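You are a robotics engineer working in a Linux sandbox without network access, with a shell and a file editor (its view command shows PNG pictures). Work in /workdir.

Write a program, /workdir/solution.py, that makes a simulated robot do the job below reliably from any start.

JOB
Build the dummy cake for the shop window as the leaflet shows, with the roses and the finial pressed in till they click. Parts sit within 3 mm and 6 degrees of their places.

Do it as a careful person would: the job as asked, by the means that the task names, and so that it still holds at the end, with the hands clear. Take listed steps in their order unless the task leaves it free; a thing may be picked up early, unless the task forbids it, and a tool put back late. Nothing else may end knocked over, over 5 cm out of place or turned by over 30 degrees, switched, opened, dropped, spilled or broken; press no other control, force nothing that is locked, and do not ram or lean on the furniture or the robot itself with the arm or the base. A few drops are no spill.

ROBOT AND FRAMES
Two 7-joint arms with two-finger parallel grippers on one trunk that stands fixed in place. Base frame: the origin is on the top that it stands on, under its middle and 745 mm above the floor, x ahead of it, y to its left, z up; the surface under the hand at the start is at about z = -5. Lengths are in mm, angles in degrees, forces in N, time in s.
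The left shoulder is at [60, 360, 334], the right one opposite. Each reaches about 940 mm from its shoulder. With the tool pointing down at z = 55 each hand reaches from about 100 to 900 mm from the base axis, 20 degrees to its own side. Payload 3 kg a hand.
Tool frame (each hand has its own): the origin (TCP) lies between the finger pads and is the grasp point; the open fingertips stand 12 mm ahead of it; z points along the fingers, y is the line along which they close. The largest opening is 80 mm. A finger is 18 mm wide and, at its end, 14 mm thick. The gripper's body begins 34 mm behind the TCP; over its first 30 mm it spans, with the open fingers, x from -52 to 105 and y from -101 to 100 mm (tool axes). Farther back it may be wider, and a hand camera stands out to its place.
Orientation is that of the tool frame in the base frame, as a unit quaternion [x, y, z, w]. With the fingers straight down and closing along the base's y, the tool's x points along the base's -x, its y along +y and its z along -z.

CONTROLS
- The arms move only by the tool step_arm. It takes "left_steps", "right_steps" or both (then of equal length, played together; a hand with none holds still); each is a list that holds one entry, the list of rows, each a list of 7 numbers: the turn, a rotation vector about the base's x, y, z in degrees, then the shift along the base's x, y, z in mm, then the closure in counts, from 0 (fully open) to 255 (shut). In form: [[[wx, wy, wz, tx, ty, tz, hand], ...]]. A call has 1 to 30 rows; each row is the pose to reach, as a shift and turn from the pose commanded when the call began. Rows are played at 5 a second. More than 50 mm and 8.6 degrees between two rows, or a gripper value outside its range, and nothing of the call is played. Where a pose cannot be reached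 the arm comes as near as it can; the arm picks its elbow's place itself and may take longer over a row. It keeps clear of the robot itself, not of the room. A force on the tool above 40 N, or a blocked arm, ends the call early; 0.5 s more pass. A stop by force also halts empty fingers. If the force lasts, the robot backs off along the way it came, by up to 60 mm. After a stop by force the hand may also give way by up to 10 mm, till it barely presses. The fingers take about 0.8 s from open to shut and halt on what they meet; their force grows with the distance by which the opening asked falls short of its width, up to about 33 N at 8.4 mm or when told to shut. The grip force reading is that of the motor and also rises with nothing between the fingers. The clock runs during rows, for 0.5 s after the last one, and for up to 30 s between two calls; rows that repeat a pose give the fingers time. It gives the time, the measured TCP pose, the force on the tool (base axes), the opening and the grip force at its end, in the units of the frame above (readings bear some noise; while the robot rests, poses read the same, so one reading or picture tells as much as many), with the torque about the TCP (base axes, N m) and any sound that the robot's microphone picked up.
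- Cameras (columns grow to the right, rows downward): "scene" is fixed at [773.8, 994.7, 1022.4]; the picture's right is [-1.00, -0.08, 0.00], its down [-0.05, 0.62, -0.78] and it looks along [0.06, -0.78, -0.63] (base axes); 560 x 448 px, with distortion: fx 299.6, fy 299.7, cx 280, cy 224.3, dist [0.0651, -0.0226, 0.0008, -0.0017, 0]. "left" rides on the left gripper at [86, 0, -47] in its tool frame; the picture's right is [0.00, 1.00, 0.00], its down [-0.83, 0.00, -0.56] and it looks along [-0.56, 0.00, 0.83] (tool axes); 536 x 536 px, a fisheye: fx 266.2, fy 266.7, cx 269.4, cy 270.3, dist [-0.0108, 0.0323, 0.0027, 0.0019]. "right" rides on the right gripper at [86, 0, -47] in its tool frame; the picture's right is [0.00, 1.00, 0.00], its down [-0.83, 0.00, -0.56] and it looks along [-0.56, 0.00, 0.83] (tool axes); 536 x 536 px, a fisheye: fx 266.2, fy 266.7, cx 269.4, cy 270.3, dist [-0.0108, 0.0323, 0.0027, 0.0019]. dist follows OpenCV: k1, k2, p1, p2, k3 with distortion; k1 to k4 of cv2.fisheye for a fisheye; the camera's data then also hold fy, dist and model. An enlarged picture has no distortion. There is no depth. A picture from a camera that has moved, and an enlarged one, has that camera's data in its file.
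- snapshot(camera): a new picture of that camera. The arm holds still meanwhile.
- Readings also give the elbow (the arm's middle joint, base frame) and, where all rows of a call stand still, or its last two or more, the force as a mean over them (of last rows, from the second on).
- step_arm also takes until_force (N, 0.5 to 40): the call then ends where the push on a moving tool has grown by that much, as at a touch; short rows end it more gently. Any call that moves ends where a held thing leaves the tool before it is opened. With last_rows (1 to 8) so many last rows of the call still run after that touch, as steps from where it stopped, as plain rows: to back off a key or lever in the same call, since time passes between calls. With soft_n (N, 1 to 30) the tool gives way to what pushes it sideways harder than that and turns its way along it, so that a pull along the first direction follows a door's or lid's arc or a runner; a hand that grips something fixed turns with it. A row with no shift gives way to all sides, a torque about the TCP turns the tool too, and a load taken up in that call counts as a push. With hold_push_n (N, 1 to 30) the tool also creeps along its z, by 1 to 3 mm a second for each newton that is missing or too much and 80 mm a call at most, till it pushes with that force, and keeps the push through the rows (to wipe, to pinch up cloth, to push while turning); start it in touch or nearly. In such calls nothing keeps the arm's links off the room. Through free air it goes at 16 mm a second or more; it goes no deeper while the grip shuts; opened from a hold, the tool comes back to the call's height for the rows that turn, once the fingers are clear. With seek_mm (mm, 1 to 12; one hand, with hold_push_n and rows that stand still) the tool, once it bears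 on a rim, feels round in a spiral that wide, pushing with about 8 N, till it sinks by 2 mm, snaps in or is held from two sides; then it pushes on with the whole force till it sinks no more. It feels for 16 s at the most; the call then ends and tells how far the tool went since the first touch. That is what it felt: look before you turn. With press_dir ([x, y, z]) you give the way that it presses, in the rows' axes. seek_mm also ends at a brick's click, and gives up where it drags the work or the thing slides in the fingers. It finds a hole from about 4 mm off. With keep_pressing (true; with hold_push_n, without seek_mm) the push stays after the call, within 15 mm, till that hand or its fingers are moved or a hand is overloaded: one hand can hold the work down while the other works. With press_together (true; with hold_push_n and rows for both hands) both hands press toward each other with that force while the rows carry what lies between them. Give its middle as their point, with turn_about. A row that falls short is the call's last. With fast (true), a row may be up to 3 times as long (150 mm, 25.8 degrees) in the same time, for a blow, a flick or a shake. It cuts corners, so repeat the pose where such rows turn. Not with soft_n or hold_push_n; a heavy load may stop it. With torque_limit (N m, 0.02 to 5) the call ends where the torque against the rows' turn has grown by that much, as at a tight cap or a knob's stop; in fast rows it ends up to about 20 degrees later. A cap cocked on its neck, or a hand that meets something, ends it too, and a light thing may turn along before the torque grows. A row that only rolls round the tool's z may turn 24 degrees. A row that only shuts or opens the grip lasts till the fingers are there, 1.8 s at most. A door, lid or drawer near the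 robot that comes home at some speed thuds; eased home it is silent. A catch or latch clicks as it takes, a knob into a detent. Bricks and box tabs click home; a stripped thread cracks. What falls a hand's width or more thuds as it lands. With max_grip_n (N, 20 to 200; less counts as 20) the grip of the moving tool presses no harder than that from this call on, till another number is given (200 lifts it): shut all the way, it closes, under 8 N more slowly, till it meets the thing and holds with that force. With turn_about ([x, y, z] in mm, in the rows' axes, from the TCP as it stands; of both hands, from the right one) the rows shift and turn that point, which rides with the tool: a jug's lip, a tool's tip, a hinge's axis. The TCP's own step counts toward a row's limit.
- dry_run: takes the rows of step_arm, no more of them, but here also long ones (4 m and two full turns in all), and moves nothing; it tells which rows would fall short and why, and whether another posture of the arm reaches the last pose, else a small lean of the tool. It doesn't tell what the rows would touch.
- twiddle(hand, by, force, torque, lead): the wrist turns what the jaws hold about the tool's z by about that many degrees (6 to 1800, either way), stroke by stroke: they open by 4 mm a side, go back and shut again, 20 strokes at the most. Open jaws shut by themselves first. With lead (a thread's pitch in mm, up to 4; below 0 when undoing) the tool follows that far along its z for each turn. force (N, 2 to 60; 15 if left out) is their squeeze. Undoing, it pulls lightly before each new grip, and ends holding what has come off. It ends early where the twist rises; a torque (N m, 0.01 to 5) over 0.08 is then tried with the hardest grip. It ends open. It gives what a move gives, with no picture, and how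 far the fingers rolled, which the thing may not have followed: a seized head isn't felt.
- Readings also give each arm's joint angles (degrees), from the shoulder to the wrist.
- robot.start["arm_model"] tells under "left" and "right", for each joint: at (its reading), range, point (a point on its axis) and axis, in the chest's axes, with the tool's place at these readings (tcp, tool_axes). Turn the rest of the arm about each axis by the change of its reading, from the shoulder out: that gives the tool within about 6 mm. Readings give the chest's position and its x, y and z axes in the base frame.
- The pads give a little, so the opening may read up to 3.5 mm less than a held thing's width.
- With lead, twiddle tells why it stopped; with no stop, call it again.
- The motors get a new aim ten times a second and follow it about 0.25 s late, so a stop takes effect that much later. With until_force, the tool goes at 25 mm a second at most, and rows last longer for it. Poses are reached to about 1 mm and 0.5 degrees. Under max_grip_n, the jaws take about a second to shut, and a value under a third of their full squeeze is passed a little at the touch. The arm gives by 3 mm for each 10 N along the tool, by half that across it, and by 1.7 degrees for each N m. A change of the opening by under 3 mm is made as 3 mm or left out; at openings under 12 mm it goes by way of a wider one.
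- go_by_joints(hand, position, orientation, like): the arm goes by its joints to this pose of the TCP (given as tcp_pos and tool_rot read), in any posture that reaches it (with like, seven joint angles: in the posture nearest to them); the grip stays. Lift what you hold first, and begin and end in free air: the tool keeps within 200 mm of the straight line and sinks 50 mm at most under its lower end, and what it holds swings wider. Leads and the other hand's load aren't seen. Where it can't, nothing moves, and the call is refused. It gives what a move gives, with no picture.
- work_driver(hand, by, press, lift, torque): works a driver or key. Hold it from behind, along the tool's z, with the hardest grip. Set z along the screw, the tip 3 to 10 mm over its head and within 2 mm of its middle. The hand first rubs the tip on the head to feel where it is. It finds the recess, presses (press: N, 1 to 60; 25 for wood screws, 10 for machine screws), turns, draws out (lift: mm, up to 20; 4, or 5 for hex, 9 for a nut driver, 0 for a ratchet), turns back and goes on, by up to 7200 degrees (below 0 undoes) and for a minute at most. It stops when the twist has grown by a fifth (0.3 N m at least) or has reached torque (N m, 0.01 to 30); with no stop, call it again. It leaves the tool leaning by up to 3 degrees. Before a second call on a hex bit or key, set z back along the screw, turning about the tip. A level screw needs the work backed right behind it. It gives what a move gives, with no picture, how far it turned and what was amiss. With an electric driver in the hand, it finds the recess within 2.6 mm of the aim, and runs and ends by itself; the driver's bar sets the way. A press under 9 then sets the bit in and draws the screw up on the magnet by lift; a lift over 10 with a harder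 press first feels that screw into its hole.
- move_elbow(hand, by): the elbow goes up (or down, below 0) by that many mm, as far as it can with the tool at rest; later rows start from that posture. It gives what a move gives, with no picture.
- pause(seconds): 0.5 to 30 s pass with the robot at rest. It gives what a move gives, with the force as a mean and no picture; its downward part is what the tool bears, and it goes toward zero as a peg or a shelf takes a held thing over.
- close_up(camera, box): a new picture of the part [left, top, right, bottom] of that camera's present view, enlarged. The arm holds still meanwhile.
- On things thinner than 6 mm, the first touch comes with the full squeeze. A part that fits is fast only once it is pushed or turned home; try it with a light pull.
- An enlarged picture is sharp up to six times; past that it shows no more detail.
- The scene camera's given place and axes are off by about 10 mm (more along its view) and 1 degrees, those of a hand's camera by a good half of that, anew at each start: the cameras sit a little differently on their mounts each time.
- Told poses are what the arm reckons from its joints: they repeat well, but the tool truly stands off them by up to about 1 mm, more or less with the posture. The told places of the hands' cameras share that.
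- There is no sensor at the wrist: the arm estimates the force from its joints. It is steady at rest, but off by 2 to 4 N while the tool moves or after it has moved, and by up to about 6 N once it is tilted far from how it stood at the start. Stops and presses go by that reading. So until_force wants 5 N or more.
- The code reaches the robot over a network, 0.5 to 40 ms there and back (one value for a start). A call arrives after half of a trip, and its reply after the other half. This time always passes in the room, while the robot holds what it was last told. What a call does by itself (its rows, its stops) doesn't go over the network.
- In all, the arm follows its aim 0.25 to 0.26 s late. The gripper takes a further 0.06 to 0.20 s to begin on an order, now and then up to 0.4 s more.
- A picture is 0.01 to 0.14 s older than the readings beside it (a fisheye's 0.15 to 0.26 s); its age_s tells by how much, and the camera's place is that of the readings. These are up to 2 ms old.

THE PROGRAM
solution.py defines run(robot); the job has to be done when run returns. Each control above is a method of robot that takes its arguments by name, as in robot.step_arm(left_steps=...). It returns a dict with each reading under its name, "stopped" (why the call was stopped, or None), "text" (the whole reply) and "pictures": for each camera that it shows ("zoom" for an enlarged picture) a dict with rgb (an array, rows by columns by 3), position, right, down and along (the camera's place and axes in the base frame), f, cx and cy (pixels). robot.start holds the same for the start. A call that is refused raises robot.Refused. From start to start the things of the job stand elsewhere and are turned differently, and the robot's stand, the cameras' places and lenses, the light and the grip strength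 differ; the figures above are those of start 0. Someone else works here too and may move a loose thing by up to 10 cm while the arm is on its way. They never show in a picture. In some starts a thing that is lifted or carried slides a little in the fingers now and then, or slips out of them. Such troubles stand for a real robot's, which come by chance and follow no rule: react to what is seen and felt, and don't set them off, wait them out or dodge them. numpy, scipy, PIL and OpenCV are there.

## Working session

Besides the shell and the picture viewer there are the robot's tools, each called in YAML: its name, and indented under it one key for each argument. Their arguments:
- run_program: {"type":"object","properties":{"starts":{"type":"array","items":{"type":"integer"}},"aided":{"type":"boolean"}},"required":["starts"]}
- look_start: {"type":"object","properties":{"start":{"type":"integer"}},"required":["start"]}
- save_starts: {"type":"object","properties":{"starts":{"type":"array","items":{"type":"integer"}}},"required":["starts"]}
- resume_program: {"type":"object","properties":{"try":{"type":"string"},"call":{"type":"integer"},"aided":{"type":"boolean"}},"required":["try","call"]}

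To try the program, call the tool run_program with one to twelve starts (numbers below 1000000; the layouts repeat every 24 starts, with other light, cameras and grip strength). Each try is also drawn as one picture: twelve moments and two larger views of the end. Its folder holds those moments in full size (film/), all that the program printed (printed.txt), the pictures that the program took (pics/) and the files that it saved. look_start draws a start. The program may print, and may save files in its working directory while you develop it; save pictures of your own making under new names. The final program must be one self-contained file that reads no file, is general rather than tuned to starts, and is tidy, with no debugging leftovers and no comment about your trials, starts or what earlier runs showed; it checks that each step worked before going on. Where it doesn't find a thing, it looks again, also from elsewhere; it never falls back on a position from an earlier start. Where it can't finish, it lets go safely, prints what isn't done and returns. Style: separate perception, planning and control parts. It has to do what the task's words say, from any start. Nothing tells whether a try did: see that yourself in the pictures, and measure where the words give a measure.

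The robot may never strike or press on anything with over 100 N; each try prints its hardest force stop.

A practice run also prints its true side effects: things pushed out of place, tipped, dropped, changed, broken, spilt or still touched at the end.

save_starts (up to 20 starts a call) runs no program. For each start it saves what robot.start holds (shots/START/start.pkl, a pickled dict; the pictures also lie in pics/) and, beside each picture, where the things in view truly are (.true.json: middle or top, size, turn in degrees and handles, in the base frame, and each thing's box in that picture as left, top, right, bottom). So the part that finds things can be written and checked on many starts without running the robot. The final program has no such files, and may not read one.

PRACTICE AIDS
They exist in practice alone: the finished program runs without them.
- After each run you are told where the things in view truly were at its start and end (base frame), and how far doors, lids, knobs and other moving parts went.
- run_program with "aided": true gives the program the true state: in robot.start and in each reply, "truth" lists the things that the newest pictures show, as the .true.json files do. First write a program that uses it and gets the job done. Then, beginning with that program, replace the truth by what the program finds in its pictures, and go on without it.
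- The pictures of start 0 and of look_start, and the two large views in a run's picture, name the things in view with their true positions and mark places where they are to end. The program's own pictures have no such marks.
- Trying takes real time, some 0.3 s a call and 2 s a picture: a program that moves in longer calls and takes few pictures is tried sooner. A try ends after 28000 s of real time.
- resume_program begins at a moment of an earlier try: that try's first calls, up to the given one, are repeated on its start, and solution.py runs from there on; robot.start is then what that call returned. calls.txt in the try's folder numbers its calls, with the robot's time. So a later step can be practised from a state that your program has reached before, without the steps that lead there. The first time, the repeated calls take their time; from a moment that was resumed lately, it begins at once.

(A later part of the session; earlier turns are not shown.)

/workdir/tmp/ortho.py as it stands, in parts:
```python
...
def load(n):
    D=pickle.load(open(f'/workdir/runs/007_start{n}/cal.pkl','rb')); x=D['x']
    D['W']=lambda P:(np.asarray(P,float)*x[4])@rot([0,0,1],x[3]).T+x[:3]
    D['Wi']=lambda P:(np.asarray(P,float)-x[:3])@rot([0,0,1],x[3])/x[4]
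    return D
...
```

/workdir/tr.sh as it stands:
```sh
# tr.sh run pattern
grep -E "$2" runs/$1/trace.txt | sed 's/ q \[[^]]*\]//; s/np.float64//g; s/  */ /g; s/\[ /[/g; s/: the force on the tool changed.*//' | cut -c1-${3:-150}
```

```bash
cd /workdir && cat tt.sh; for a in "28 246 252" "29 386 391" "30 563 569" "32 480 485" "35 490 497" "36 168 174"; do set -- $a; echo "== $1"; sh tt.sh 018_start$1 $2 $3 | cut -c1-190; done; python3 tmp/miss.py 018 | tail -20 | cut -c1-200
```

```text
# tt.sh run from to
sed -n "/^$2 /,/^$3 /p" runs/$1/trace.txt | grep -v " pic " | sed 's/ q \[[^]]*\]//; s/np.float64//g; s/  */ /g; s/\[ /[/g; s/: the force on the tool changed.*//; s/<complete<insist//; s/{.until_force.: /{/; s/stopped in row/stop/' | cut -c1-${4:-130}
== 28
246 482.2 l sweep<go<approach<fetch [564.3, 335.5, 101.1] F [-1.5, 0.9, 1.2] w 80.0 
 # take pink rose [-13. 421. -73.] cost 14.5 (-15, 0) [-1.38 -0.57 -0.48] 1.0 1.16 3.0
248 484.4 l line<take<fetch [562.8, 335.3, 101.3] F [-0.7, 0.0, 0.9] w 14.4 
249 485.7 l line<dive<take<fetch [562.9, 335.5, 61.9] F [0.3, 0.7, -0.2] w 14.4 
250 489.2 l feel<take<fetch {8} [563.2, 335.5, 31.3] F [0.8, 1.2, 3.1] w 14.4 ["stop 14 (left hand)
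 # SETBACK the fingers met something over a pink rose
251 491.6 l line<back_out<empty_hands<tidy_up<insist [561.9, 335.4, 100.3] F [0.0, -0.5, 0.4] w 14.4 
252 493.6 l sweep<go<look_round<tidy_up<insist [516.5, 482.2, 196.4] F [0.6, 0.5, -0.2] w 14.4 
== 29
 # take middle tier [-41. -305. -36.] cost 0.8 (90, 0) [0.19 -0.04 0.96] 1.0 1.31 2.0
387 749.2 r line<take<fetch [483.9, -474.8, 153.0] F [-0.4, 1.6, 0.8] w 23.7 
388 750.7 r line<dive<take<fetch [483.8, -474.8, 113.3] F [-2.0, 0.5, -1.0] w 23.7 
389 754.0 r feel<take<fetch {8} [484.7, -474.7, 78.4] F [-0.8, 0.9, -1.5] w 23.7 
390 755.4 r fingers<take<fetch [484.7, -474.7, 78.3] F [-1.2, 1.1, -1.3] w 0.0 
 # SETBACK the fingers missed a middle tier
391 757.9 r line<back_out<empty_hands<tidy_up<insist [484.0, -474.9, 153.2] F [0.1, 1.4, -1.8] w 0.0 
== 30
 # take pillar [-150. 240. -56.] cost 2.0 (55, 0) [0. 0. 0.] 0.0 1.11 0.0
564 1045.4 l line<take<fetch [347.8, 253.3, 111.2] F [1.4, -2.0, 1.0] w 24.8 
565 1046.7 l line<dive<take<fetch [348.2, 253.5, 70.5] F [-0.9, -2.4, 0.1] w 24.8 
566 1048.5 l feel<take<fetch {8} [349.2, 253.0, 63.7] F [0.8, -2.8, 2.0] w 25.0 ["stop 6 (left hand)
567 1049.6 l feel<take<fetch {8} [348.3, 253.3, 63.7] F [0.1, -1.1, 2.4] w 25.0 ["stop 3 (left hand)
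 # SETBACK the fingers met something over a pillar
568 1051.5 l line<back_out<empty_hands<tidy_up<insist [347.8, 253.7, 110.5] F [0.2, 0.5, -0.3] w 24.8 
569 1058.1 l sweep<go<look_round<tidy_up<insist [430.2, 297.9, 174.4] F [0.0, -1.0, -1.4] w 24.8 
== 32
 # take yellow rose [208. 285. -79.] cost 5.0 (40, 0) [-0.87 0.41 0.89] 5.0 1.33 1.0
481 989.9 l line<take<fetch [687.4, 191.6, 85.7] F [-0.4, -0.5, 0.0] w 30.5 
482 991.4 l line<dive<take<fetch [687.5, 191.1, 45.3] F [-0.6, -0.7, 1.1] w 30.5 
483 994.7 l feel<take<fetch {8} [687.7, 191.3, 10.9] F [0.3, -1.3, -0.7] w 30.5 
484 996.0 l fingers<take<fetch [687.5, 190.8, 10.7] F [0.4, -1.0, -0.6] w 0.0 
 # SETBACK the fingers missed a yellow rose
485 998.6 l line<back_out<empty_hands<tidy_up<insist [687.3, 191.9, 85.4] F [-0.2, -1.4, -1.3] w 0.0 
== 35
490 961.5 r line<dive<put [483.7, -68.2, 213.9] F [2.6, 0.1, -1.9] w 19.8 
491 965.5 l sweep<go<watch<put [411.8, 295.7, 421.5] F [0.1, 0.4, -0.4] w 79.8 
 # held 0.89 moved [0.4 0.09 0.14] 1.3 w 19.8
 # cross own [0. 0. 0.] moved [-0.52 -0.66 -0.22] off [-0.69 -1.07 22.41] [0.01 0.02]
495 967.6 r line<line_up<put [482.4, -67.9, 212.2] F [1.1, -0.2, -1.2] w 19.8 ['right hand out of reach, approached as far as the 
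 # SETBACK the arm fell short
496 969.2 r line<back_out<empty_hands<tidy_up<insist [482.6, -68.3, 235.5] F [1.9, -0.5, -1.4] w 19.8 
497 972.7 l sweep<go<park<lay_down<empty_hands<tidy_up<insist [420.2, 530.6, 380.0] F [1.3, 0.2, -0.5] w 79.8 
== 36
168 307.6 l sweep<go<approach<fetch [668.5, 407.6, 97.1] F [-0.2, -1.8, 0.5] w 80.0 
 # take pink rose [126. 365. -65.] cost 15.6 (180, 0) [-0.75 0.45 0.39] 3.0 1.22 3.0
170 309.6 l line<take<fetch [667.8, 407.1, 98.4] F [0.8, -1.2, 0.3] w 10.2 
171 310.9 l line<dive<take<fetch [667.5, 407.3, 58.0] F [-1.4, -1.9, 0.8] w 10.2 
172 313.8 l feel<take<fetch {8} [667.7, 406.9, 35.3] F [-0.8, -0.4, 0.0] w 10.2 ["stop 12 (left hand)
 # SETBACK the fingers met something over a pink rose
173 316.1 l line<back_out<empty_hands<tidy_up<insist [667.7, 407.3, 99.1] F [-0.4, -0.8, -0.9] w 10.2 
174 317.8 l sweep<go<look_round<tidy_up<insist [646.4, 378.3, 242.3] F [0.4, -0.7, -2.5] w 10.2 
```

```bash
cd /workdir && for s in 29 30 32 35 28 36; do echo == $s; sh tr.sh 018_start$s '^ *# (take|SETBACK|looked|laid)' 110 | grep -B2 -A5 SETBACK; done; sh tr.sh 018_start35 'out of reach' 420; sed -n '/^490 /,/^495 /p' runs/018_start35/trace.txt | cut -c1-330
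```

```text
== 29
 # take pillar [-159. 237. -66.] cost 5.4 (30, 0) [0. 0. 0.] 0.0 1.28 0.0
 # take middle tier [-41. -305. -36.] cost 0.8 (90, 0) [0.19 -0.04 0.96] 1.0 1.31 2.0
 # SETBACK the fingers missed a middle tier
 # looked [-42. -305. -65.] 9 []
 # take middle tier [0. -219. -37.] cost 0.9 (90, 0) [-0.21 0.15 -0.64] 1.0 1.28 7.0
 # take yellow rose [194. 111. -79.] cost 8.2 (40, 0) [1.1 -0.67 0.43] 3.0 1.37 4.0
 # take yellow rose [-98. 457. -73.] cost 13.4 (-45, 0) [0.67 -0.02 0.05] 0.0 1.32 4.0
 # laid [80. 351. -43.] [0.5 0.7 -0.51] 1.7
== 30
 # take yellow rose [77. 351. -49.] cost 2.4 (65, 0) [-1.04 0.57 0.51] 1.0 1.33 1.0
 # take pillar [-150. 240. -56.] cost 2.0 (55, 0) [0. 0. 0.] 0.0 1.11 0.0
 # SETBACK the fingers met something over a pillar
 # looked [-150. 240. -79.] 5 []
 # take pillar [-144. 243. -55.] cost 1.4 (60, 0) [0. 0. 0.] 0.0 1.18 0.0
 # take pillar [176. 198. -72.] cost 8.6 (-165, 0) [0.24 0.31 0.6 ] 1.0 1.25 1.0
 # laid [60. 351. -44.] [0. 0.97 -0.25] -0.4
 # looked [60. 351. -50.] 4 []
== 32
 # take middle tier [-39. -230. -36.] cost 0.9 (90, 0) [0.64 0.37 0.21] 0.0 1.23 5.0
 # take yellow rose [208. 285. -79.] cost 5.0 (40, 0) [-0.87 0.41 0.89] 5.0 1.33 1.0
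 # SETBACK the fingers missed a yellow rose
 # looked [209. 285. -79.] 8 []
 # take yellow rose [204. 217. -79.] cost 4.3 (50, 0) [-0.61 -0.49 0.23] 4.0 1.4 3.0
 # take yellow rose [-145. 435. -79.] cost 6.0 (30, 0) [-0.58 -0.15 -0.23] 2.0 1.37 2.0
 # take pillar [134. 384. -66.] cost 10.7 (180, 0) [-0.5 0.24 -0.21] 1.0 1.19 1.0
 # laid [20. 351. -51.] [-0.05 1. 0. ] -1.0
== 35
 # take yellow rose [126. 480. -81.] cost 2.6 (60, 0) [-1.7 -0.98 -0.2 ] 19.0 1.29 4.0
 # take yellow rose [-77. 457. -79.] cost 8.8 (30, 0) [0.61 -0.14 -0.57] 1.0 1.39 3.0
 # SETBACK the arm fell short
 # laid [-40. -195. -65.] [0.03 -1. -0. ] -0.9
 # looked [-40. -195. -65.] 6 []
 # take yellow rose [-43. -195. -65.] cost 4.1 (50, 0) [-0.24 0.26 -0.11] 1.0 1.29 5.0
 # take pillar [-178. 312. -80.] cost 13.1 (30, 0) [0.47 0.84 -0.43] 1.0 1.43 11.0
 # take pillar [176. 167. -71.] cost 10.3 (-15, 0) [-1.16 -0.44 0.79] 2.0 1.29 2.0
== 28
 # take pink rose [62. 351. -49.] cost 3.6 (55, 0) [-0.72 0.66 0.45] 5.0 1.27 2.0
 # take pink rose [-13. 421. -73.] cost 14.5 (-15, 0) [-1.38 -0.57 -0.48] 1.0 1.16 3.0
 # SETBACK the fingers met something over a pink rose
 # looked [-11. 422. -79.] 14 []
 # take pink rose [-24. 423. -73.] cost 13.8 (-30, 0) [-0.27 0.66 0.06] 2.0 1.09 3.0
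 # laid [20. 351. -44.] [0.09 0.93 -0.35] 2.0
 # looked [20. 351. -50.] 14 []
 # take pink rose [20. 348. -49.] cost 3.0 (65, 0) [-0.1 0.48 -0.01] 3.0 1.28 3.0
== 36
 # take pink rose [-40. 349. -49.] cost 2.4 (65, 0) [0.59 -0.13 -0.15] 1.0 1.37 2.0
 # take pink rose [126. 365. -65.] cost 15.6 (180, 0) [-0.75 0.45 0.39] 3.0 1.22 3.0
 # SETBACK the fingers met something over a pink rose
 # looked [127. 364. -65.] 15 []
 # take pink rose [-123. 234. -64.] cost 14.4 (-15, 0) [0.56 -0.93 0.22] 1.0 1.18 2.0
 # laid [40. 299. -45.] [1. 0.01 0. ] 3.0
 # looked [40. 299. -50.] 15 []
 # take pink rose [42. 299. -49.] cost 3.1 (60, 0) [-0.39 0.35 0.2 ] 1.0 1.35 1.0
495 967.6 r line<line_up<put<complete<insist [482.4, -67.9, 212.2] F [1.1, -0.2, -1.2] w 19.8 ['right hand out of reach, approached as far as the arm can: row 2 (row 2: joint 6 at its end (1 is at the shoulder); short by 4.0 mm and 1.0 degrees)']
490 961.5 r line<dive<put<complete<insist  [483.7, -68.2, 213.9] F [2.6, 0.1, -1.9] w 19.8 q [-51, 48, 76, 158, -3, -33, -56] 
491 965.5 l sweep<go<watch<put<complete<insist  [411.8, 295.7, 421.5] F [0.1, 0.4, -0.4] w 79.8 q [8, -35, 5, 138, -3, 79, -67] 
492 r pic close_view<see_held<locate_held<line_up<put<comple
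   # held 0.89 moved [0.4  0.09 0.14] 1.3 w 19.8
493 r pic close_view<locate_held<line_up<put<complete<insist
494 l pic close_view<locate_held<line_up<put<complete<insist
   # cross own [0. 0. 0.] moved [-0.52 -0.66 -0.22] off [-0.69 -1.07 22.41] [0.01 0.02]
495 967.6 r line<line_up<put<complete<insist  [482.4, -67.9, 212.2] F [1.1, -0.2, -1.2] w 19.8 q [-52, 50, 76, 158, -4, -33, -57] ['right hand out of reach, approached as far as the arm can: row 2 (row 2: joint 6 at its end (1 is at the shoulder); short by 4.0 mm and 1.0 degrees)']
```

```bash
cd /workdir && cat src/g_planner.py src/f_chain.py
```

```text
# ======================================================================================
# Planning: free space, grips and routes
# ======================================================================================

def balls(radius, *axes):
    return grid(*axes, [radius])


# The hand as balls (x, y, z, radius) in the tool's frame; a finger's y counts from its pad.
FINGER = np.vstack([balls(0, np.linspace(-8.8, 8.8, 5), [0, 7, 14], [12.4]),
                    balls(0, [-8.8, 0, 8.8], [0, 7, 14], [3, -6]),
                    balls(5, [-5.5, 5.5], [15], [-16]), balls(5, [-5.5, 5.5], [5, 21.5], [-29])])
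BODY = np.vstack([balls(12, [-10, 10], np.linspace(-90, 90, 13), [-46]),
                  balls(27, [0], np.linspace(-78, 78, 6), [-75]),
                  balls(12, [-42, -27], [-30, -10, 10, 30], [-54]),
                  balls(17, [-37], [-25, 0, 25], [-82]),
                  balls(17, [93], [0], [-58]), balls(12, [42, 66], [0], [-64]),
                  balls(54, [0], [0], [-125, -170]), balls(26, [0], [-72, 72], [-135])])
WRIST = [(-100, 65), (-215, 50), (-250, 50)]        # balls on the tool's z: where, and the radius
# The forearm's balls: the share of the way to the wrist, the offset to the side, the radius.
FOREARM = [(0, 0, 100), (0.25, 0, 100), (0.5, 0, 90), (0.75, 0, 85), (0.8, 65, 50),
           (1, 0, 70), (1, 70, 60), (1, -70, 60)]
PAD_MIDDLE = 3.0 * Z
HOVER = 75.0        # from this height over a grip the fingers clear every loose part
RETREAT = 45.0      # from this height over a part's place, the part or the open fingers are clear
RELEASE = 24.0      # the fingers open by this much to let go, so that nothing clings to a pad

# Where the pads can take a part: heights over its foot, and its thickness there. It is put
# in its place by the first; the others serve to fetch it.
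GRIP_PLACES = {"pink rose": [(28.5, 22.4), (24.5, 22.4), (4, 5)],
               "yellow rose": [(28.5, 22.4), (24.5, 22.4), (4, 5)],
               "pillar": [(45, 15.8), (39, 15.8), (29, 15.8), (17, 19.3), (60, 19.3)],
               "finial": [(17, 27.2), (14, 27.2), (41.5, 25.4)],
               "middle tier": [(69, 15.6)], "top tier": [(59.6, 14.8)]}

# A grip's lean is the angle from the tool's x, where the camera is, to the gripped part's
# foot. With these leans the camera sees the foot, and the hand can stand the part upright.
SETTING_LEANS = [30, 40, 45, 50, 55, 60, 65, 75, 90]


@dataclass(eq=False)
class Move:
    """A pose for an arm's tool, with the posture and the opening that go with it."""
    arm: object
    tool: np.ndarray
    posture: np.ndarray
    width: float = 80.0
    cost: float = 0.0

    def raised(self, height):
        tool = shifted(self.tool, height * Z)
        return replace(self, tool=tool, posture=self.arm.chain.converge(tool[None], self.posture[None])[0][0])


@dataclass(eq=False)
class Place:
    """Where a part belongs."""
    part: Part
    entry: float        # how far over its place the part first meets its hole, pins or post
    marks: list         # things of known place that show next to it
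    yaw: float = 0.0    # of a tier: the heading of one of the pillars under it
    clicks: bool = False


def socket_places(kit, name, face, pattern):
    shape = kit.shapes[name]
    mark = kit.shapes["rose socket" if shape.is_rose else "pillar socket"]
    return [Place(Part(shape, mouth - shape.seat * Z, Z), shape.seat, [Part(mark, mouth, Z)], clicks=shape.is_rose)
            for mouth in carry(face, kit.scale * pattern)]


def tier_place(kit, name, pillars):
    shoulder = pillars[0].shape.seat + kit.scale * PILLAR_HEIGHT
    foot = np.mean([pillar.at(shoulder) for pillar in pillars], axis=0)
    return Place(Part(kit.shapes[name], foot, Z), pillars[0].shape.length - shoulder, pillars,
                 yaw=heading(pillars[0].foot - foot))


def finial_place(kit, tier):
    return Place(Part(kit.shapes["finial"], tier.at(tier.shape.seat), Z),
                 tier.shape.length - tier.shape.seat, [tier], clicks=True)


def grip_places(shape):
    return shape.scale * np.array(GRIP_PLACES[shape.name])


def grip_axes(axes, closings, leans):
    """The tool's axes for grips across parts' axes."""
    leans = np.radians(leans)[..., None]
    x = -axes * np.cos(leans) - np.cross(closings, axes) * np.sin(leans)
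    return np.stack(np.broadcast_arrays(x, closings, np.cross(x, closings)), -1)


def grip_poses(rotations, points, shifts):
    """Poses with the pads' middle at the points, then shifted (sideways, up) along the pads."""
    closings = rotations[..., 1]
    up = unit(Z - closings * closings[..., 2:])
    return pose(rotations, points - rotations @ PAD_MIDDLE
                + shifts[..., :1] * np.cross(up, closings) + shifts[..., 1:] * up)


def span_between_pads(part, point, closings):
    """For level closing directions through a point: the middle and the thickness of as much
    of a part as comes between the pads."""
    z = np.c_[np.linspace(0.1, part.shape.length - 0.1, 40)]
    skin = carry(part.frame, ring(part.shape.radius_at(z), np.arange(0, 360, 20), z).reshape(-1, 3)) - point
    depths = np.where(abs(np.cross(Z, closings) @ skin.T) < 10.5, closings @ skin.T, 0)
    return point + closings * (depths.max(1) + depths.min(1))[:, None] / 2, np.ptp(depths, axis=1)


def grip_options(part):
    """Ways to grip a part, as arrays: the tool's poses, the part's thickness between the
    pads, the lean (-1 if the grip only serves to fetch the part) and how unsafe the grip is."""
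    shape, options = part.shape, []
    level = frame_along(part.axis, Z + 1e-3 * X)
    shifts = grid([0], [0]) if shape.is_tier else grid([0, -4, 4], [0, 2, 3.5, 5, 6.5, 8])

    def add(rotations, points, thickness, leans, risk):
        i, k = grid(range(len(rotations)), range(len(shifts))).astype(int).T
        points = np.broadcast_to(points, (len(rotations), 3))[i]
        tools = grip_poses(rotations[i], points, shifts[k])
        thickness, leans, risk = (np.broadcast_to(a, len(rotations))[i] for a in (thickness, leans, risk))
        risk = risk + (norm(shifts[k]) / 6) ** 4 + norm(shifts[k]) / 10 + 6 * tools[:, 2, 1] ** 2
        leans = np.where((tools[:, :3, :3] @ PAD_MIDDLE + tools[:, :3, 3] - points) @ part.axis > -1, leans, -1)
        sane = (tools[:, 2, 2] < -0.38) & (abs(tools[:, 2, 1]) < 0.6)
        options.append((tools[sane], thickness[sane], leans[sane], risk[sane]))

    # across the axis
    for place, (height, thickness) in enumerate(grip_places(shape)):
        leans = [90] if shape.is_tier else range(0, 360, 15) if place else SETTING_LEANS
        rolls, leans = grid(np.arange(0, 360, 15), leans).T
        add(grip_axes(part.axis, ring(1, rolls) @ level.T, leans), part.at(height), thickness,
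            -1 if place else leans, 0.5 * max(0, place - 1) + 3 * (thickness < 6))
    if not shape.is_tier:
        # end to end
        rolls, ends = grid(np.arange(-42, 43, 6), [1, -1]).T
        closings, ahead = ends[:, None] * part.axis, -ring(1, rolls) @ level.T
        add(np.stack([np.cross(closings, ahead), closings, ahead], -1), part.centre, shape.length,
            -1, 1 + shape.length / 20)
        # askew
        rotations = np.array([tool_down(*angles) for angles in grid(range(0, 360, 10), range(-40, 41, 10))])
        points, thickness = span_between_pads(part, part.at(grip_places(shape)[1, 0]), rotations[..., 1])
        add(rotations, points, thickness, -1, shape.length / 30 * (1 + 3.5 * (rotations[..., 1] @ part.axis) ** 2))
    return [np.concatenate(column) for column in zip(*options)]


def cheapest(costs, assess, limit=np.inf):
    """The cheapest move. assess turns a batch of indices into moves, adding to their costs."""
    best = None
    for chosen in np.split(np.argsort(costs), [120, 360, *range(800, len(costs), 800)]):
        chosen = chosen[costs[chosen] < limit - 0.3]
        if not len(chosen):
            break
        for move in assess(chosen):
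            if move.cost < limit:
                best, limit = move, move.cost
    return best


class Planner:
    DETOUR, RISKY = 8.0, 16.0       # costs: of a regrip, and of a grip that is better avoided
    GIVE = 5.0      # as a last resort, a finger may push a small loose part this far aside

    def __init__(self, scene, failed_grips=()):
        self.scene, self.kit, self.failed_grips = scene, scene.kit, list(failed_grips)
        kit, leaflet, half = scene.kit, scene.leaflet, scene.leaflet.half_width + 4
        self.blocks = [(inverse(kit.frame), block * kit.scale) for block in (kit.table, BOARD, RACK)]
        self.blocks += [(inverse(leaflet.frame), np.array([[-8, -half, 0], [2, half, leaflet.HEIGHT * half]])),
                        (inverse(leaflet.stand), np.array([[-220, -half, -9], [0, half, 0]]))]

    def gap(self, spheres, ignore=(), ground=True, give=0.0):
        """The least distance of each set of balls from the things on the table, up to 60 mm.
        Small loose parts are taken to give way by the given distance."""
        points, radii = spheres[..., :3].reshape(-1, 3), spheres[..., 3].ravel()
        gaps = np.full(len(points), 60.0)
        for into, (low, high) in self.blocks[0 if ground else 3:]:
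            out = abs(carry(into, points) - (low + high) / 2) - (high - low) / 2
            gaps = np.minimum(gaps, norm(np.maximum(out, 0)) + np.minimum(out.max(1), 0) - radii)
        low, high = (points - radii[:, None]).min(0, initial=1e6), (points + radii[:, None]).max(0, initial=-1e6)
        for part in [self.kit.bottom_tier] + self.scene.loose + self.scene.built:
            reach = np.hypot(part.shape.length / 2, part.shape.radius) + 25
            if part not in ignore and norm(np.clip(part.centre, low, high) - part.centre) < reach:
                near = np.nonzero(norm(points - part.centre) - radii < reach)[0]
                slack = give * (part in self.scene.loose and not part.shape.is_tier) - 0.5
                gaps[near] = np.minimum(gaps[near], part.distance(points[near]) - radii[near] + slack)
        return gaps.reshape(spheres.shape[:-1]).min(-1)

    @staticmethod
    def hand_balls(tools, widths, stride=1):
        finger = FINGER[::stride] + np.multiply.outer(np.broadcast_to(widths, len(tools)) / 2, [[0, 1, 0, 0]])
        local = np.concatenate([finger, finger * [1, -1, 1, 1], np.tile(BODY[::stride], (len(tools), 1, 1))], 1)
        return np.concatenate([carry(tools, local[..., :3]), local[..., 3:]], 2)

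    @staticmethod
    def load_balls(tools, held):
        shape = held.shape
        if shape.is_tier:
            points = carry(held.frame, ring(shape.radius - 8, np.arange(0, 360, 20), np.c_[[8, 40]]).reshape(-1, 3))
            radii = np.full(len(points), 10.0)
        else:
            points, radii = held.balls()
        return np.insert(carry(tools, points), 3, radii, 2)

    @staticmethod
    def arm_balls(arm, postures):
        tools, places, axes = arm.chain.forward(postures)
        elbow, wrist, across = places[:, 3], places[:, 5], axes[:, 5]
        points = [elbow + share * (wrist - elbow) + aside * across for share, aside, _ in FOREARM]
        points += [carry(tools, [[0, 0, z]])[:, 0] for z, _ in WRIST]
        return np.insert(np.stack(points, 1), 3, [ball[-1] for ball in FOREARM + WRIST], 2)

    def arm_gap(self, arm, postures, tools):
        """How far an arm's links stay from the things on the table, and arm and hand from
        the other arm."""
        other = arm.other
        others = np.vstack([self.arm_balls(other, other.joints)[0], self.hand_balls(other.pose[None], 80)[0, ::3]])
        links = self.arm_balls(arm, postures)
        mine = np.concatenate([links, self.hand_balls(tools, 80)[:, ::3]], 1)[:, :, None]
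        apart = norm(mine[..., :3] - others[:, :3]) - mine[..., 3] - others[:, 3]
        return np.minimum(self.gap(links), apart.min((1, 2), initial=60) - 15)

    def assess(self, arm, tools, widths, costs, ignore=(), margin=0.0, rise=HOVER, give=0.0):
        """Yields the index and the move for each pose that the arm can come down to."""
        widths, costs = np.broadcast_to(widths, len(tools)), np.broadcast_to(costs, len(tools))

        def hand_gap(height, give=0.0):
            return self.gap(self.hand_balls(shifted(tools[k], height * Z), widths[k]), ignore, give=give) - margin

        k = np.nonzero(norm(tools[:, :3, 3] - 200 * tools[:, :3, 2] - arm.chain.shoulder) < 800)[0]
        for height in 0, 4, 14, 30:
            k = k[hand_gap(height, give) > 0.3]
        if not len(k):
            return
        postures, strain = arm.chain.solve(tools[k])
        k, postures, strain = (a[np.isfinite(strain)] for a in (k, postures, strain))
        if not len(k):
            return
        strain += arm.chain.converge(shifted(tools[k], rise * Z), postures)[1]
        room, beside = self.arm_gap(arm, postures, tools[k]), np.min([hand_gap(h) for h in (4, 14, 30)], axis=0)
        total = (costs[k] + strain / 2 + np.exp(-hand_gap(0) / 2) + 6 * np.exp(-beside / 1.3) + np.exp(-room / 15)
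                 + abs(tools[k, 1, 3] - arm.chain.shoulder[1]) / 600)
        for i in np.nonzero(np.isfinite(total) & (room > 3))[0]:
            yield k[i], Move(arm, tools[k[i]], postures[i], widths[k[i]], total[i])

    def choose(self, arm, tools, widths=80.0, costs=0.0, **options):
        return min((move for _, move in self.assess(arm, tools, widths, costs, **options)),
                   key=lambda move: move.cost, default=None)

    def setting(self, arm, held, foot, yaws=range(0, 360, 10), margin=0.0):
        """How the arm can stand a part, given in the tool's frame, upright on a spot."""
        if held.axis[2] > -0.4 or abs(held.axis[1]) > 0.3 or held.axis[0] > 0.3:
            return None
        rotations = turn(Z, yaws) @ swing(held.axis, Z)
        width = grip_places(held.shape)[0, 1] + RELEASE
        return self.choose(arm, pose(rotations, foot - rotations @ held.foot), width, margin=margin, rise=RETREAT)

    def lean_costs(self, arm, shape, foot):
        """For each lean that will do: how hard it is to stand such a part on a spot with it."""
        costs = {}
        for lean in [90] if shape.is_tier else SETTING_LEANS:
            axis = -turn(Y, -lean) @ X
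            held = Part(shape, PAD_MIDDLE - axis * grip_places(shape)[0, 0], axis)
            move = self.setting(arm, held, foot, np.arange(0, 360, 15), margin=2 if shape.name == "pillar" else 0.5)
            if move:
                costs[lean] = move.cost + (max(0, 70 - lean) / 25) ** 2
        return costs

    def grip(self, arm, part, lean_costs, limit=np.inf, like=None):
        """The best grip on a part. One whose lean has no cost given is charged the detour
        of laying the part down and gripping it anew. One that is like a failed grip, or
        unlike a given one, costs more."""
        tools, thickness, leans, risk = grip_options(part)
        tilt = angle_between(tools[:, :3, 2], -Z)
        to_level = abs(90 - angle_between(tools[:, :3, 2], part.axis))
        direct = np.array([lean_costs.get(lean, np.inf) for lean in leans])
        costs = risk + np.minimum(direct, self.DETOUR + tilt / 60 + np.minimum((to_level / 40) ** 4, 4 + to_level / 30))
        for tool in self.failed_grips:
            costs += 2 * (unlikeness(tools, tool) < 25)
        if like is not None:
            costs += np.minimum(unlikeness(tools, like) / 20, 2)
        i, spare = grid(range(len(tools)), [9, 4.5]).T
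        i = i.astype(int)
        tools, widths, costs = tools[i], np.minimum(thickness[i] + spare, 80), costs[i] + 1.2 * (spare < 9)

        def assess(k):
            k = k[self.gap(self.hand_balls(tools[k], widths[k], stride=12), [part], give=self.GIVE) > 0]
            hand = self.hand_balls(tools[k], widths[k])
            k = k[(part.distance(hand[..., :3]) - hand[..., 3]).min(1) > 0.5]
            return [move for _, move in self.assess(arm, tools[k], widths[k], costs[k], [part], give=self.GIVE)]

        return cheapest(costs, assess, limit)

    def pick(self, parts, lean_costs, limit=np.inf):
        """The part that is easiest to take, with one of the arms that have lean costs, and the grip."""
        best = None, None
        for part, arm in product(parts, lean_costs):
            move = self.grip(arm, part, lean_costs[arm], limit)
            if move:
                best, limit = (part, move), move.cost
        return best

    def clearing(self, parts, lean_costs, limit):
        """A loose part to move away, so that one of these can be taken at less than the limit,
        and the grip on it."""
        small = [part for part in self.scene.loose if not part.shape.is_tier]
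        for count, part in product((1, 2, 4, None), parts):
            near = sorted((p for p in (small if count else self.scene.loose) if p is not part),
                          key=lambda p: norm(p.centre - part.centre) - 2 * p.centre[2])[:count]
            cleared = copy(self.scene)
            cleared.loose = [p for p in cleared.loose if p not in near]
            _, wished = Planner(cleared, self.failed_grips).pick([part], lean_costs, limit)
            if wished:
                hand = self.hand_balls(shifted(wished.tool, np.c_[[0, 14, 30]] * Z), wished.width)
                blockers = [p for p in near if (p.distance(hand[..., :3]) - hand[..., 3]).min() < 3]
                blocker, move = self.pick(blockers, dict.fromkeys(lean_costs, {}), limit)
                if move:
                    return blocker, move
        return None

    def free_spots(self, radius):
        """Level places with nothing near them, and a cost for each."""
        spots = self.kit.at(grid(np.arange(-200, 121, 20), np.arange(-533, 534, 26), [0]))
        spots[:, 2] = self.kit.ground(spots)
        around = self.kit.ground(spots[:, None] + ring(radius, np.arange(0, 360, 20)))
        spots = spots[(abs(around - spots[:, 2:]) > 1).sum(1) < 2]
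        room = self.gap(np.insert(spots + 10 * Z, 3, radius, 1)[:, None], ground=False)
        costs = (self.kit.at(RACK[1])[2] - spots[:, 2]) / 20 + np.exp(-room / 15)
        return spots[room > 3], costs[room > 3]

    def laying(self, arm, held, lean_costs):
        """How to lay a held part down so that it can be gripped with one of these leans."""
        shape = held.shape
        height, thickness = grip_places(shape)[0]
        spots, spot_costs = self.free_spots(max(shape.length / 2, shape.radius) + 12)
        spot_costs = spot_costs + norm(spots - arm.pose[:3, 3]) / 500
        if shape.is_tier:
            moves = (self.setting(arm, held, spot) for spot in spots[np.argsort(spot_costs)])
            return next(filter(None, moves), None)
        k, yaws, leans = grid(np.argsort(spot_costs)[:60], np.arange(0, 360, 30) + self.kit.yaw,
                              [lean for lean in lean_costs if lean <= 60] or [45]).T
        k, axes = k.astype(int), ring(1, yaws)
        centres = spots[k] + (shape.radius + 0.5) * Z
        costs = spot_costs[k] + [lean_costs.get(lean, 0) for lean in leans]
        regrips = grip_poses(grip_axes(axes, np.cross(Z, axes), leans),
                             centres + (height - shape.length / 2) * axes, np.array([0, 15.0 - shape.radius]))
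        slope = 90 - angle_between(held.axis, Z)

        def lay_for(chosen):
            fits = sorted(self.assess(arm, regrips[chosen], thickness + 30, costs[chosen]),
                          key=lambda fit: fit[1].cost)[:12]
            if not fits:
                return []
            i, share, roll = grid(range(len(fits)), np.linspace(0, 1, 1 + int(abs(slope) / 14)),
                                  [0, -30, 30, -15, 15] if abs(held.axis[1]) > 0.1 else [0]).T
            i = i.astype(int)
            j = chosen[[index for index, _ in fits]][i]
            tips = np.radians(-slope * share)[:, None]
            aims = axes[j] * np.cos(tips) + Z * np.sin(tips)
            rotations = frame_along(aims, 1e-3 * axes[j] * np.sign(tips) - Z) @ turn(Z, roll) @ frame_along(held.axis, Z + 1e-3 * X).T
            rests = centres[j] - (hover(shape, self.kit.ground, np.hstack([centres[j], aims]))[:, None] - 1) * Z
            tools, width = pose(rotations, rests - rotations @ held.centre), min(arm.width + RELEASE, 80)
            hand = self.hand_balls(tools, width)
            falls = np.maximum(spots[k[j], 2] + 1 - (hand[..., 2] - hand[..., 3]).min(1), 0)
            total = np.array([move.cost for _, move in fits])[i] + abs(slope * share) / 8 + abs(roll) / 30 + falls
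            return [move for _, move in self.assess(arm, shifted(tools, falls[:, None] * Z), width, total)]

        return cheapest(costs + 2, lay_for)

    def pressing(self, arms, part):
        """A pose with the shut fingertips just over a built part."""
        tools = pose([tool_down(yaw) for yaw in range(-90, 91, 30)], part.at(part.shape.length + 15))
        moves = [self.choose(arm, tools, 0, ignore=[part], rise=RETREAT) for arm in arms]
        return min(filter(None, moves), key=lambda move: move.cost, default=None)

    def showing(self, arm):
        """A pose in which the other hand's camera can see a held tier from below."""
        return self.choose(arm, pose([tool_down(yaw) for yaw in range(-90, 91, 30)], [430, 0, 460]), rise=0)

    def lookout(self, arm, targets, from_above=False, from_below=False):
        """A place to the side from which an arm's camera sees some points past the other hand,
        and across that hand's own line of sight."""
        elevations, distance = ([45], 200) if from_above else ([-30], 290) if from_below else ([18, 26, 34], 410)
        azimuths, elevations, dips = grid(np.arange(45, 136, 15), elevations, [12, 28]).T
        eyes = (targets[0] if from_below else self.kit.centre) + ring(distance, self.kit.yaw + arm.side * azimuths)
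        eyes[:, 2] = targets[0][2] + norm((eyes - targets[0])[:, :2]) * np.tan(np.radians(elevations))
        tools = np.array([arm.viewpoint(tool_down(heading(targets[0] - eye), pitch), eye)
                          for eye, pitch in zip(eyes, elevations + dips - 56)])
        sights = unit(eyes[:, None] - targets)
        points = (targets + np.geomspace(6, 250, 24)[:, None, None, None] * sights).swapaxes(0, 1).reshape(len(eyes), -1, 3)
        hand = self.hand_balls(arm.other.pose[None], arm.other.width)[0]
        clear = np.minimum(self.gap(np.insert(points + 12 * Z, 3, 0, 2), ground=False),
                           (norm(points[:, :, None] - hand[:, :3]) - hand[:, 3]).min((1, 2)))
        along = abs(sights[:, 0] @ unit(arm.other.eye - targets[0]))
        costs = 12 * np.exp(-np.maximum(clear, -3) / 3) + 6 * along ** 4 + norm(eyes - arm.eye) / 400
        return self.choose(arm, tools, costs=costs, margin=25, rise=0)

    def overlook(self, arm, point, used):
        """A place from which an arm's camera looks down on a point, apart from those used."""
        azimuths, yaws = grid(np.arange(0, 360, 45), np.arange(-135, 136, 45)).T
        sights = ring(0.37, azimuths, 0.93)
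        eyes = point + 290 * sights
        tools = np.array([arm.viewpoint(tool_down(yaw, 15 + 15 * np.cos(np.radians(azimuth - yaw))), eye)
                          for azimuth, yaw, eye in zip(azimuths, yaws, eyes)])
        clear = self.gap(np.insert(point + sights[:, None] * np.arange(70, 290, 20)[:, None], 3, 0, 2))
        turns = norm(turn_vector(tools[:, :3, :3] @ arm.pose[:3, :3].T))
        costs = 6 * np.exp(-np.maximum(clear, -10) / 20) + turns / 60 + norm(eyes - arm.eye) / 300
        costs += sum(10 * np.exp(-(norm(eyes - eye) / 110) ** 2) for eye in used)
        return self.choose(arm, tools, costs=costs, margin=25, rise=0)

    def route(self, move):
        """Postures on the way to a move: the lowest arch that keeps well clear of everything,
        or else the one with the most room."""
        arm, best, least = move.arm, None, -14
        for level in 0, 140, 200, 270, 340, 410, 480:
            stops = [arm.joints, arm.chain.lifted(arm.joints, level), arm.chain.lifted(move.posture, level), move.posture]
            way = np.vstack([np.linspace(a, b, int(abs(b - a).max() / 2) + 2) for a, b in zip(stops, stops[1:])])
            tools = arm.chain.forward(way)[0]
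            gaps = np.minimum(self.gap(self.hand_balls(tools, arm.width)), self.arm_gap(arm, way, tools) + 15)
            if arm.held:
                gaps = np.minimum(gaps, self.gap(self.load_balls(tools, arm.held)))
            wanted = np.min([np.minimum(gaps[end] - 3 + norm(way - way[end]) / 2, 22) for end in (0, -1)], axis=0)
            spare = (gaps - wanted).min()
            if spare > 0:
                return stops[1:]
            if spare > least and (gaps > np.minimum(wanted, 6)).all():
                best, least = stops[1:], spare
        return best


# ======================================================================================
# Planning: the arms' kinematics
# ======================================================================================

class Chain:
    """Forward and inverse kinematics of one arm, for many postures at once."""

    MARGINS = np.array([[15, 15], [15, 15], [15, 15], [32, 9], [15, 15], [15, 15], [16, 16]])

    def __init__(self, model, chest):
        self.at, self.chest = np.array(model["at"]), chest
        self.points, self.axes = np.array(model["point"]), unit(model["axis"])
        self.tool = pose(Rotation.from_matrix(np.transpose(model["tool_axes"])).as_matrix(),
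                         model["tcp"])
        self.low, self.high = (np.array(model["range"]) + self.MARGINS * [1, -1]).T
        self.shoulder = carry(chest, self.points[0])

    def forward(self, joints):
        """For rows of joint angles: the tool's poses, the joints' places and their axes."""
        angles = np.radians(np.atleast_2d(joints) - self.at)[..., None, None]
        rotation = np.tile(self.chest[:3, :3], (len(angles), 1, 1))
        origin, places, axes = self.chest[:3, 3], [], []
        for i, (point, axis) in enumerate(zip(self.points, self.axes)):
            places.append(rotation @ point + origin)
            axes.append(rotation @ axis)
            k = np.cross(np.eye(3), axis)
            rotation = rotation @ (np.eye(3) + np.sin(angles[:, i]) * k
                                   + (1 - np.cos(angles[:, i])) * (k @ k))
            origin = places[-1] - rotation @ point
        return pose(rotation, origin) @ self.tool, np.stack(places, 1), np.stack(axes, 1)

    def plain_posture(self, goals):
        """First guesses: the elbow up, the arm and the wrist turned toward each goal."""
        joints = np.tile([0.0, 20, 0, 115, 0, 50, 0], (len(goals), 1))
        joints[:, 0] = heading(goals[:, :3, 3] - 150 * goals[:, :3, 2] - self.shoulder) * self.axes[0, 2]
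        tools, _, axes = self.forward(joints)
        rest = np.swapaxes(tools[:, :3, :3], 1, 2) @ goals[:, :3, :3]
        roll = np.degrees(np.arctan2(rest[:, 1, 0] - rest[:, 0, 1], rest[:, 0, 0] + rest[:, 1, 1]))
        joints[:, 6] = roll * np.sign(axes[0, 6] @ tools[0, :3, 2])
        return joints

    def converge(self, goals, joints):
        """Newton's method with the upper arm's twist held. Also gives a cost for each posture,
        which is infinite where the goal is missed or a joint comes too near its end."""
        joints, free = joints.copy(), [0, 1, 3, 4, 5, 6]
        for _ in range(16):
            tools, places, axes = self.forward(joints)
            twist = turn_vector(goals[:, :3, :3] @ np.swapaxes(tools[:, :3, :3], 1, 2))
            error = np.hstack([(goals - tools)[:, :3, 3] / 300, np.radians(twist)])
            if norm(error).max() < 1e-4:
                break
            rates = np.concatenate([np.cross(axes, tools[:, None, :3, 3] - places) / 300, axes], 2)[:, free]
            normal = rates @ np.swapaxes(rates, 1, 2) + 1e-3 * np.eye(6)
            step = np.linalg.solve(normal, rates @ error[..., None])[..., 0]
            joints[:, free] += np.degrees(step / np.maximum(1, abs(step).max(1) / 0.45)[:, None])
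        middle = (self.low + self.high) / 2
        joints = (joints - middle + 180) % 360 - 180 + middle
        spare = np.minimum(joints - self.low, self.high - joints).min(1)
        cost = abs(joints[:, 2]) / 20 + np.maximum(0, 1 - spare / 12)
        return joints, np.where((norm(error) < 3e-3) & (spare > 0), cost, np.inf)

    def lifted(self, joints, level):
        """The posture with the tool raised to a level: straight up, or else from the shoulder."""
        tool = self.forward(joints)[0]
        rise = max(0, level - tool[0, 2, 3])
        raised, cost = self.converge(shifted(tool, rise * Z), joints[None])
        if np.isfinite(cost[0]):
            return raised[0]
        return joints - np.eye(7)[1] * np.degrees(rise / norm(tool[0, :3, 3] - self.shoulder))

    def solve(self, goals):
        """The most comfortable posture for each goal, and its cost."""
        goals = np.reshape(goals, (-1, 4, 4))
        seeds = self.plain_posture(goals)
        joints, cost = self.converge(goals, seeds)
        for twist in (30, -30):
            todo = np.nonzero(np.isinf(cost))[0]
            if len(todo):
                joints[todo], cost[todo] = self.converge(
                    goals[todo], seeds[todo] + twist * np.array([-0.7, 0, 1, 0, 0, 0, 0]))
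        return joints, cost
```

```bash
cd /workdir && sed -n '/^480 /,/^500 /p' runs/018_start35/trace.txt | grep -v ' pic ' | sed 's/<complete<insist//' | cut -c1-200; python3 - <<'EOF'
import pickle
s=pickle.load(open('/workdir/shots/0/start.pkl','rb'))
print(s['arm_model']['right']['range'])
EOF
cat > tmp/twist.py <<'EOF'
import re,glob,sys
for pre in sys.argv[1:]:
  for f in sorted(glob.glob(f'/workdir/runs/{pre}_*/trace.txt')):
    out=[]
    for l in open(f):
        m=re.match(r'(\d+) [\d.]+ (\w) (\S+).* q \[([^\]]*)\]',l)
        if m:
            q=[int(x) for x in m[4].split(',')]
            if abs(q[2])>48 and not m[3].startswith(('sweep','restore')): out.append(f'{m[1]}{m[2]}:{m[3][:14]}:{q[2]}')
    print(f.split('/')[3],out[:8],len(out))
EOF
python3 tmp/twist.py 017 018
```

```text
480 946.0 r fingers<take<fetch  [424.5, 398.4, 11.1] F [1.5, -2.5, -0.4] w 19.8 q [42, 80, 36, 56, -49, 26, -172] 
481 948.5 r line<back_out<take<fetch  [424.8, 398.1, 86.0] F [2.1, -1.0, -1.3] w 19.8 q [39, 71, 38, 65, -48, 28, -171] 
   # held 0.91 moved [0.34 0.73 1.65] 0.1 w 19.8
483 955.4 r sweep<go<put  [488.1, -44.8, 274.0] F [2.1, 1.4, -1.0] w 19.8 q [-58, 51, 96, 153, 31, -23, -87] 
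484 956.5 r sweep<go<put  [484.9, -67.2, 236.6] F [2.5, 1.9, -1.1] w 19.8 q [-56, 59, 90, 156, 26, -32, -84] 
485 957.3 r restore<go<put  [485.0, -67.2, 236.3] F [3.2, 0.6, -1.7] w 19.8 q [-56, 58, 89, 157, 24, -32, -81] 
486 958.0 r restore<go<put  [485.0, -67.3, 236.3] F [3.1, 0.6, -1.6] w 19.8 q [-56, 58, 89, 157, 24, -32, -81] 
487 958.8 r restore<go<put  [485.0, -67.3, 236.3] F [3.1, 0.6, -1.6] w 19.8 q [-56, 58, 89, 157, 24, -32, -81] 
488 959.5 r restore<go<put  [485.0, -67.3, 236.3] F [3.1, 0.7, -1.6] w 19.8 q [-56, 58, 89, 157, 24, -32, -81] 
489 960.2 r restore<go<put  [485.0, -67.3, 236.3] F [3.1, 0.6, -1.6] w 19.8 q [-56, 58, 89, 157, 24, -32, -81] 
490 961.5 r line<dive<put  [483.7, -68.2, 213.9] F [2.6, 0.1, -1.9] w 19.8 q [-51, 48, 76, 158, -3, -33, -56] 
491 965.5 l sweep<go<watch<put  [411.8, 295.7, 421.5] F [0.1, 0.4, -0.4] w 79.8 q [8, -35, 5, 138, -3, 79, -67] 
   # held 0.89 moved [0.4  0.09 0.14] 1.3 w 19.8
   # cross own [0. 0. 0.] moved [-0.52 -0.66 -0.22] off [-0.69 -1.07 22.41] [0.01 0.02]
495 967.6 r line<line_up<put  [482.4, -67.9, 212.2] F [1.1, -0.2, -1.2] w 19.8 q [-52, 50, 76, 158, -4, -33, -57] ['right hand out of reach, approached as far as the arm can: row 2 (row 2: joint 6 at 
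   # SETBACK the arm fell short
496 969.2 r line<back_out<empty_hands<tidy_up<insist  [482.6, -68.3, 235.5] F [1.9, -0.5, -1.4] w 19.8 q [-56, 47, 81, 158, -3, -30, -54] 
497 972.7 l sweep<go<park<lay_down<empty_hands<tidy_up<insist  [420.2, 530.6, 380.0] F [1.3, 0.2, -0.5] w 79.8 q [-25, -28, 0, 140, 0, 68, 0] 
498 980.7 r sweep<go<lay_down<empty_hands<tidy_up<insist  [502.6, -201.1, 425.9] F [0.4, -2.2, -0.7] w 19.8 q [-20, -21, 25, 128, 43, 76, 78] 
499 983.6 r sweep<go<lay_down<empty_hands<tidy_up<insist  [477.7, -218.5, 99.2] F [1.5, -1.4, 0.5] w 19.8 q [-18, 12, 32, 147, 55, 26, 52] 
500 984.9 r restore<go<lay_down<empty_hands<tidy_up<insist  [477.5, -217.5, 99.3] F [2.4, -0.2, -1.1] w 19.8 q [4, 11, 11, 146, 60, 30, 49] 
[[-164.0, 164.0], [-99.0, 99.0], [-164.0, 164.0], [6.0, 174.0], [-164.0, 164.0], [-33.0, 179.0], [-209.0, 119.0]]
017_start14 [] 0
017_start15 ['461l:line<dive<put<:84', '465l:line<line_up<p:82', '466l:line<put<compl:82', '467l:feel<put<compl:81', '468l:line<put<compl:82', '471l:line<line_up<p:82', '472l:line<put<compl:81', '473l:feel<put<compl:80'] 15
017_start16 [] 0
017_start17 ['201r:line<dive<put<:67', '206r:line<line_up<p:65', '207r:line<put<compl:65', '208r:feel<put<compl:63', '209r:fingers<put<co:63', '210r:line<back_out<:68', '524l:line<dive<put<:60', '529l:line<line_up<p:65'] 15
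017_start18 [] 0
017_start19 ['295l:line<dive<put<:55', '300l:line<line_up<p:54', '301l:line<put<compl:54', '302l:feel<put<compl:54', '303l:line<put<compl:53', '306l:line<line_up<p:53', '307l:line<put<compl:54', '308l:feel<put<compl:53'] 10
017_start20 [] 0
017_start21 [] 0
017_start22 [] 0
017_start23 ['956l:line<dive<put<:49', '962l:line<put<compl:49'] 2
018_start26 [] 0
018_start27 [] 0
018_start28 ['508l:line<dive<lay_:53', '509l:feel<lay_down<:52', '510l:fingers<lay_do:52', '511l:line<back_out<:60'] 4
018_start29 [] 0
018_start30 [] 0
018_start32 ['103l:line<dive<put<:68', '109l:line<line_up<p:64', '110l:line<put<compl:63', '111l:feel<put<compl:56', '112l:fingers<put<co:56', '113l:line<back_out<:61'] 6
018_start33 [] 0
018_start34 ['171l:line<dive<put<:58', '176l:line<line_up<p:55', '177l:line<put<compl:55', '178l:feel<put<compl:54', '179l:fingers<put<co:54', '180l:line<back_out<:52'] 6
018_start35 ['490r:line<dive<put<:76', '495r:line<line_up<p:76', '496r:line<back_out<:81'] 3
018_start36 ['220l:line<dive<put<:50'] 1
```

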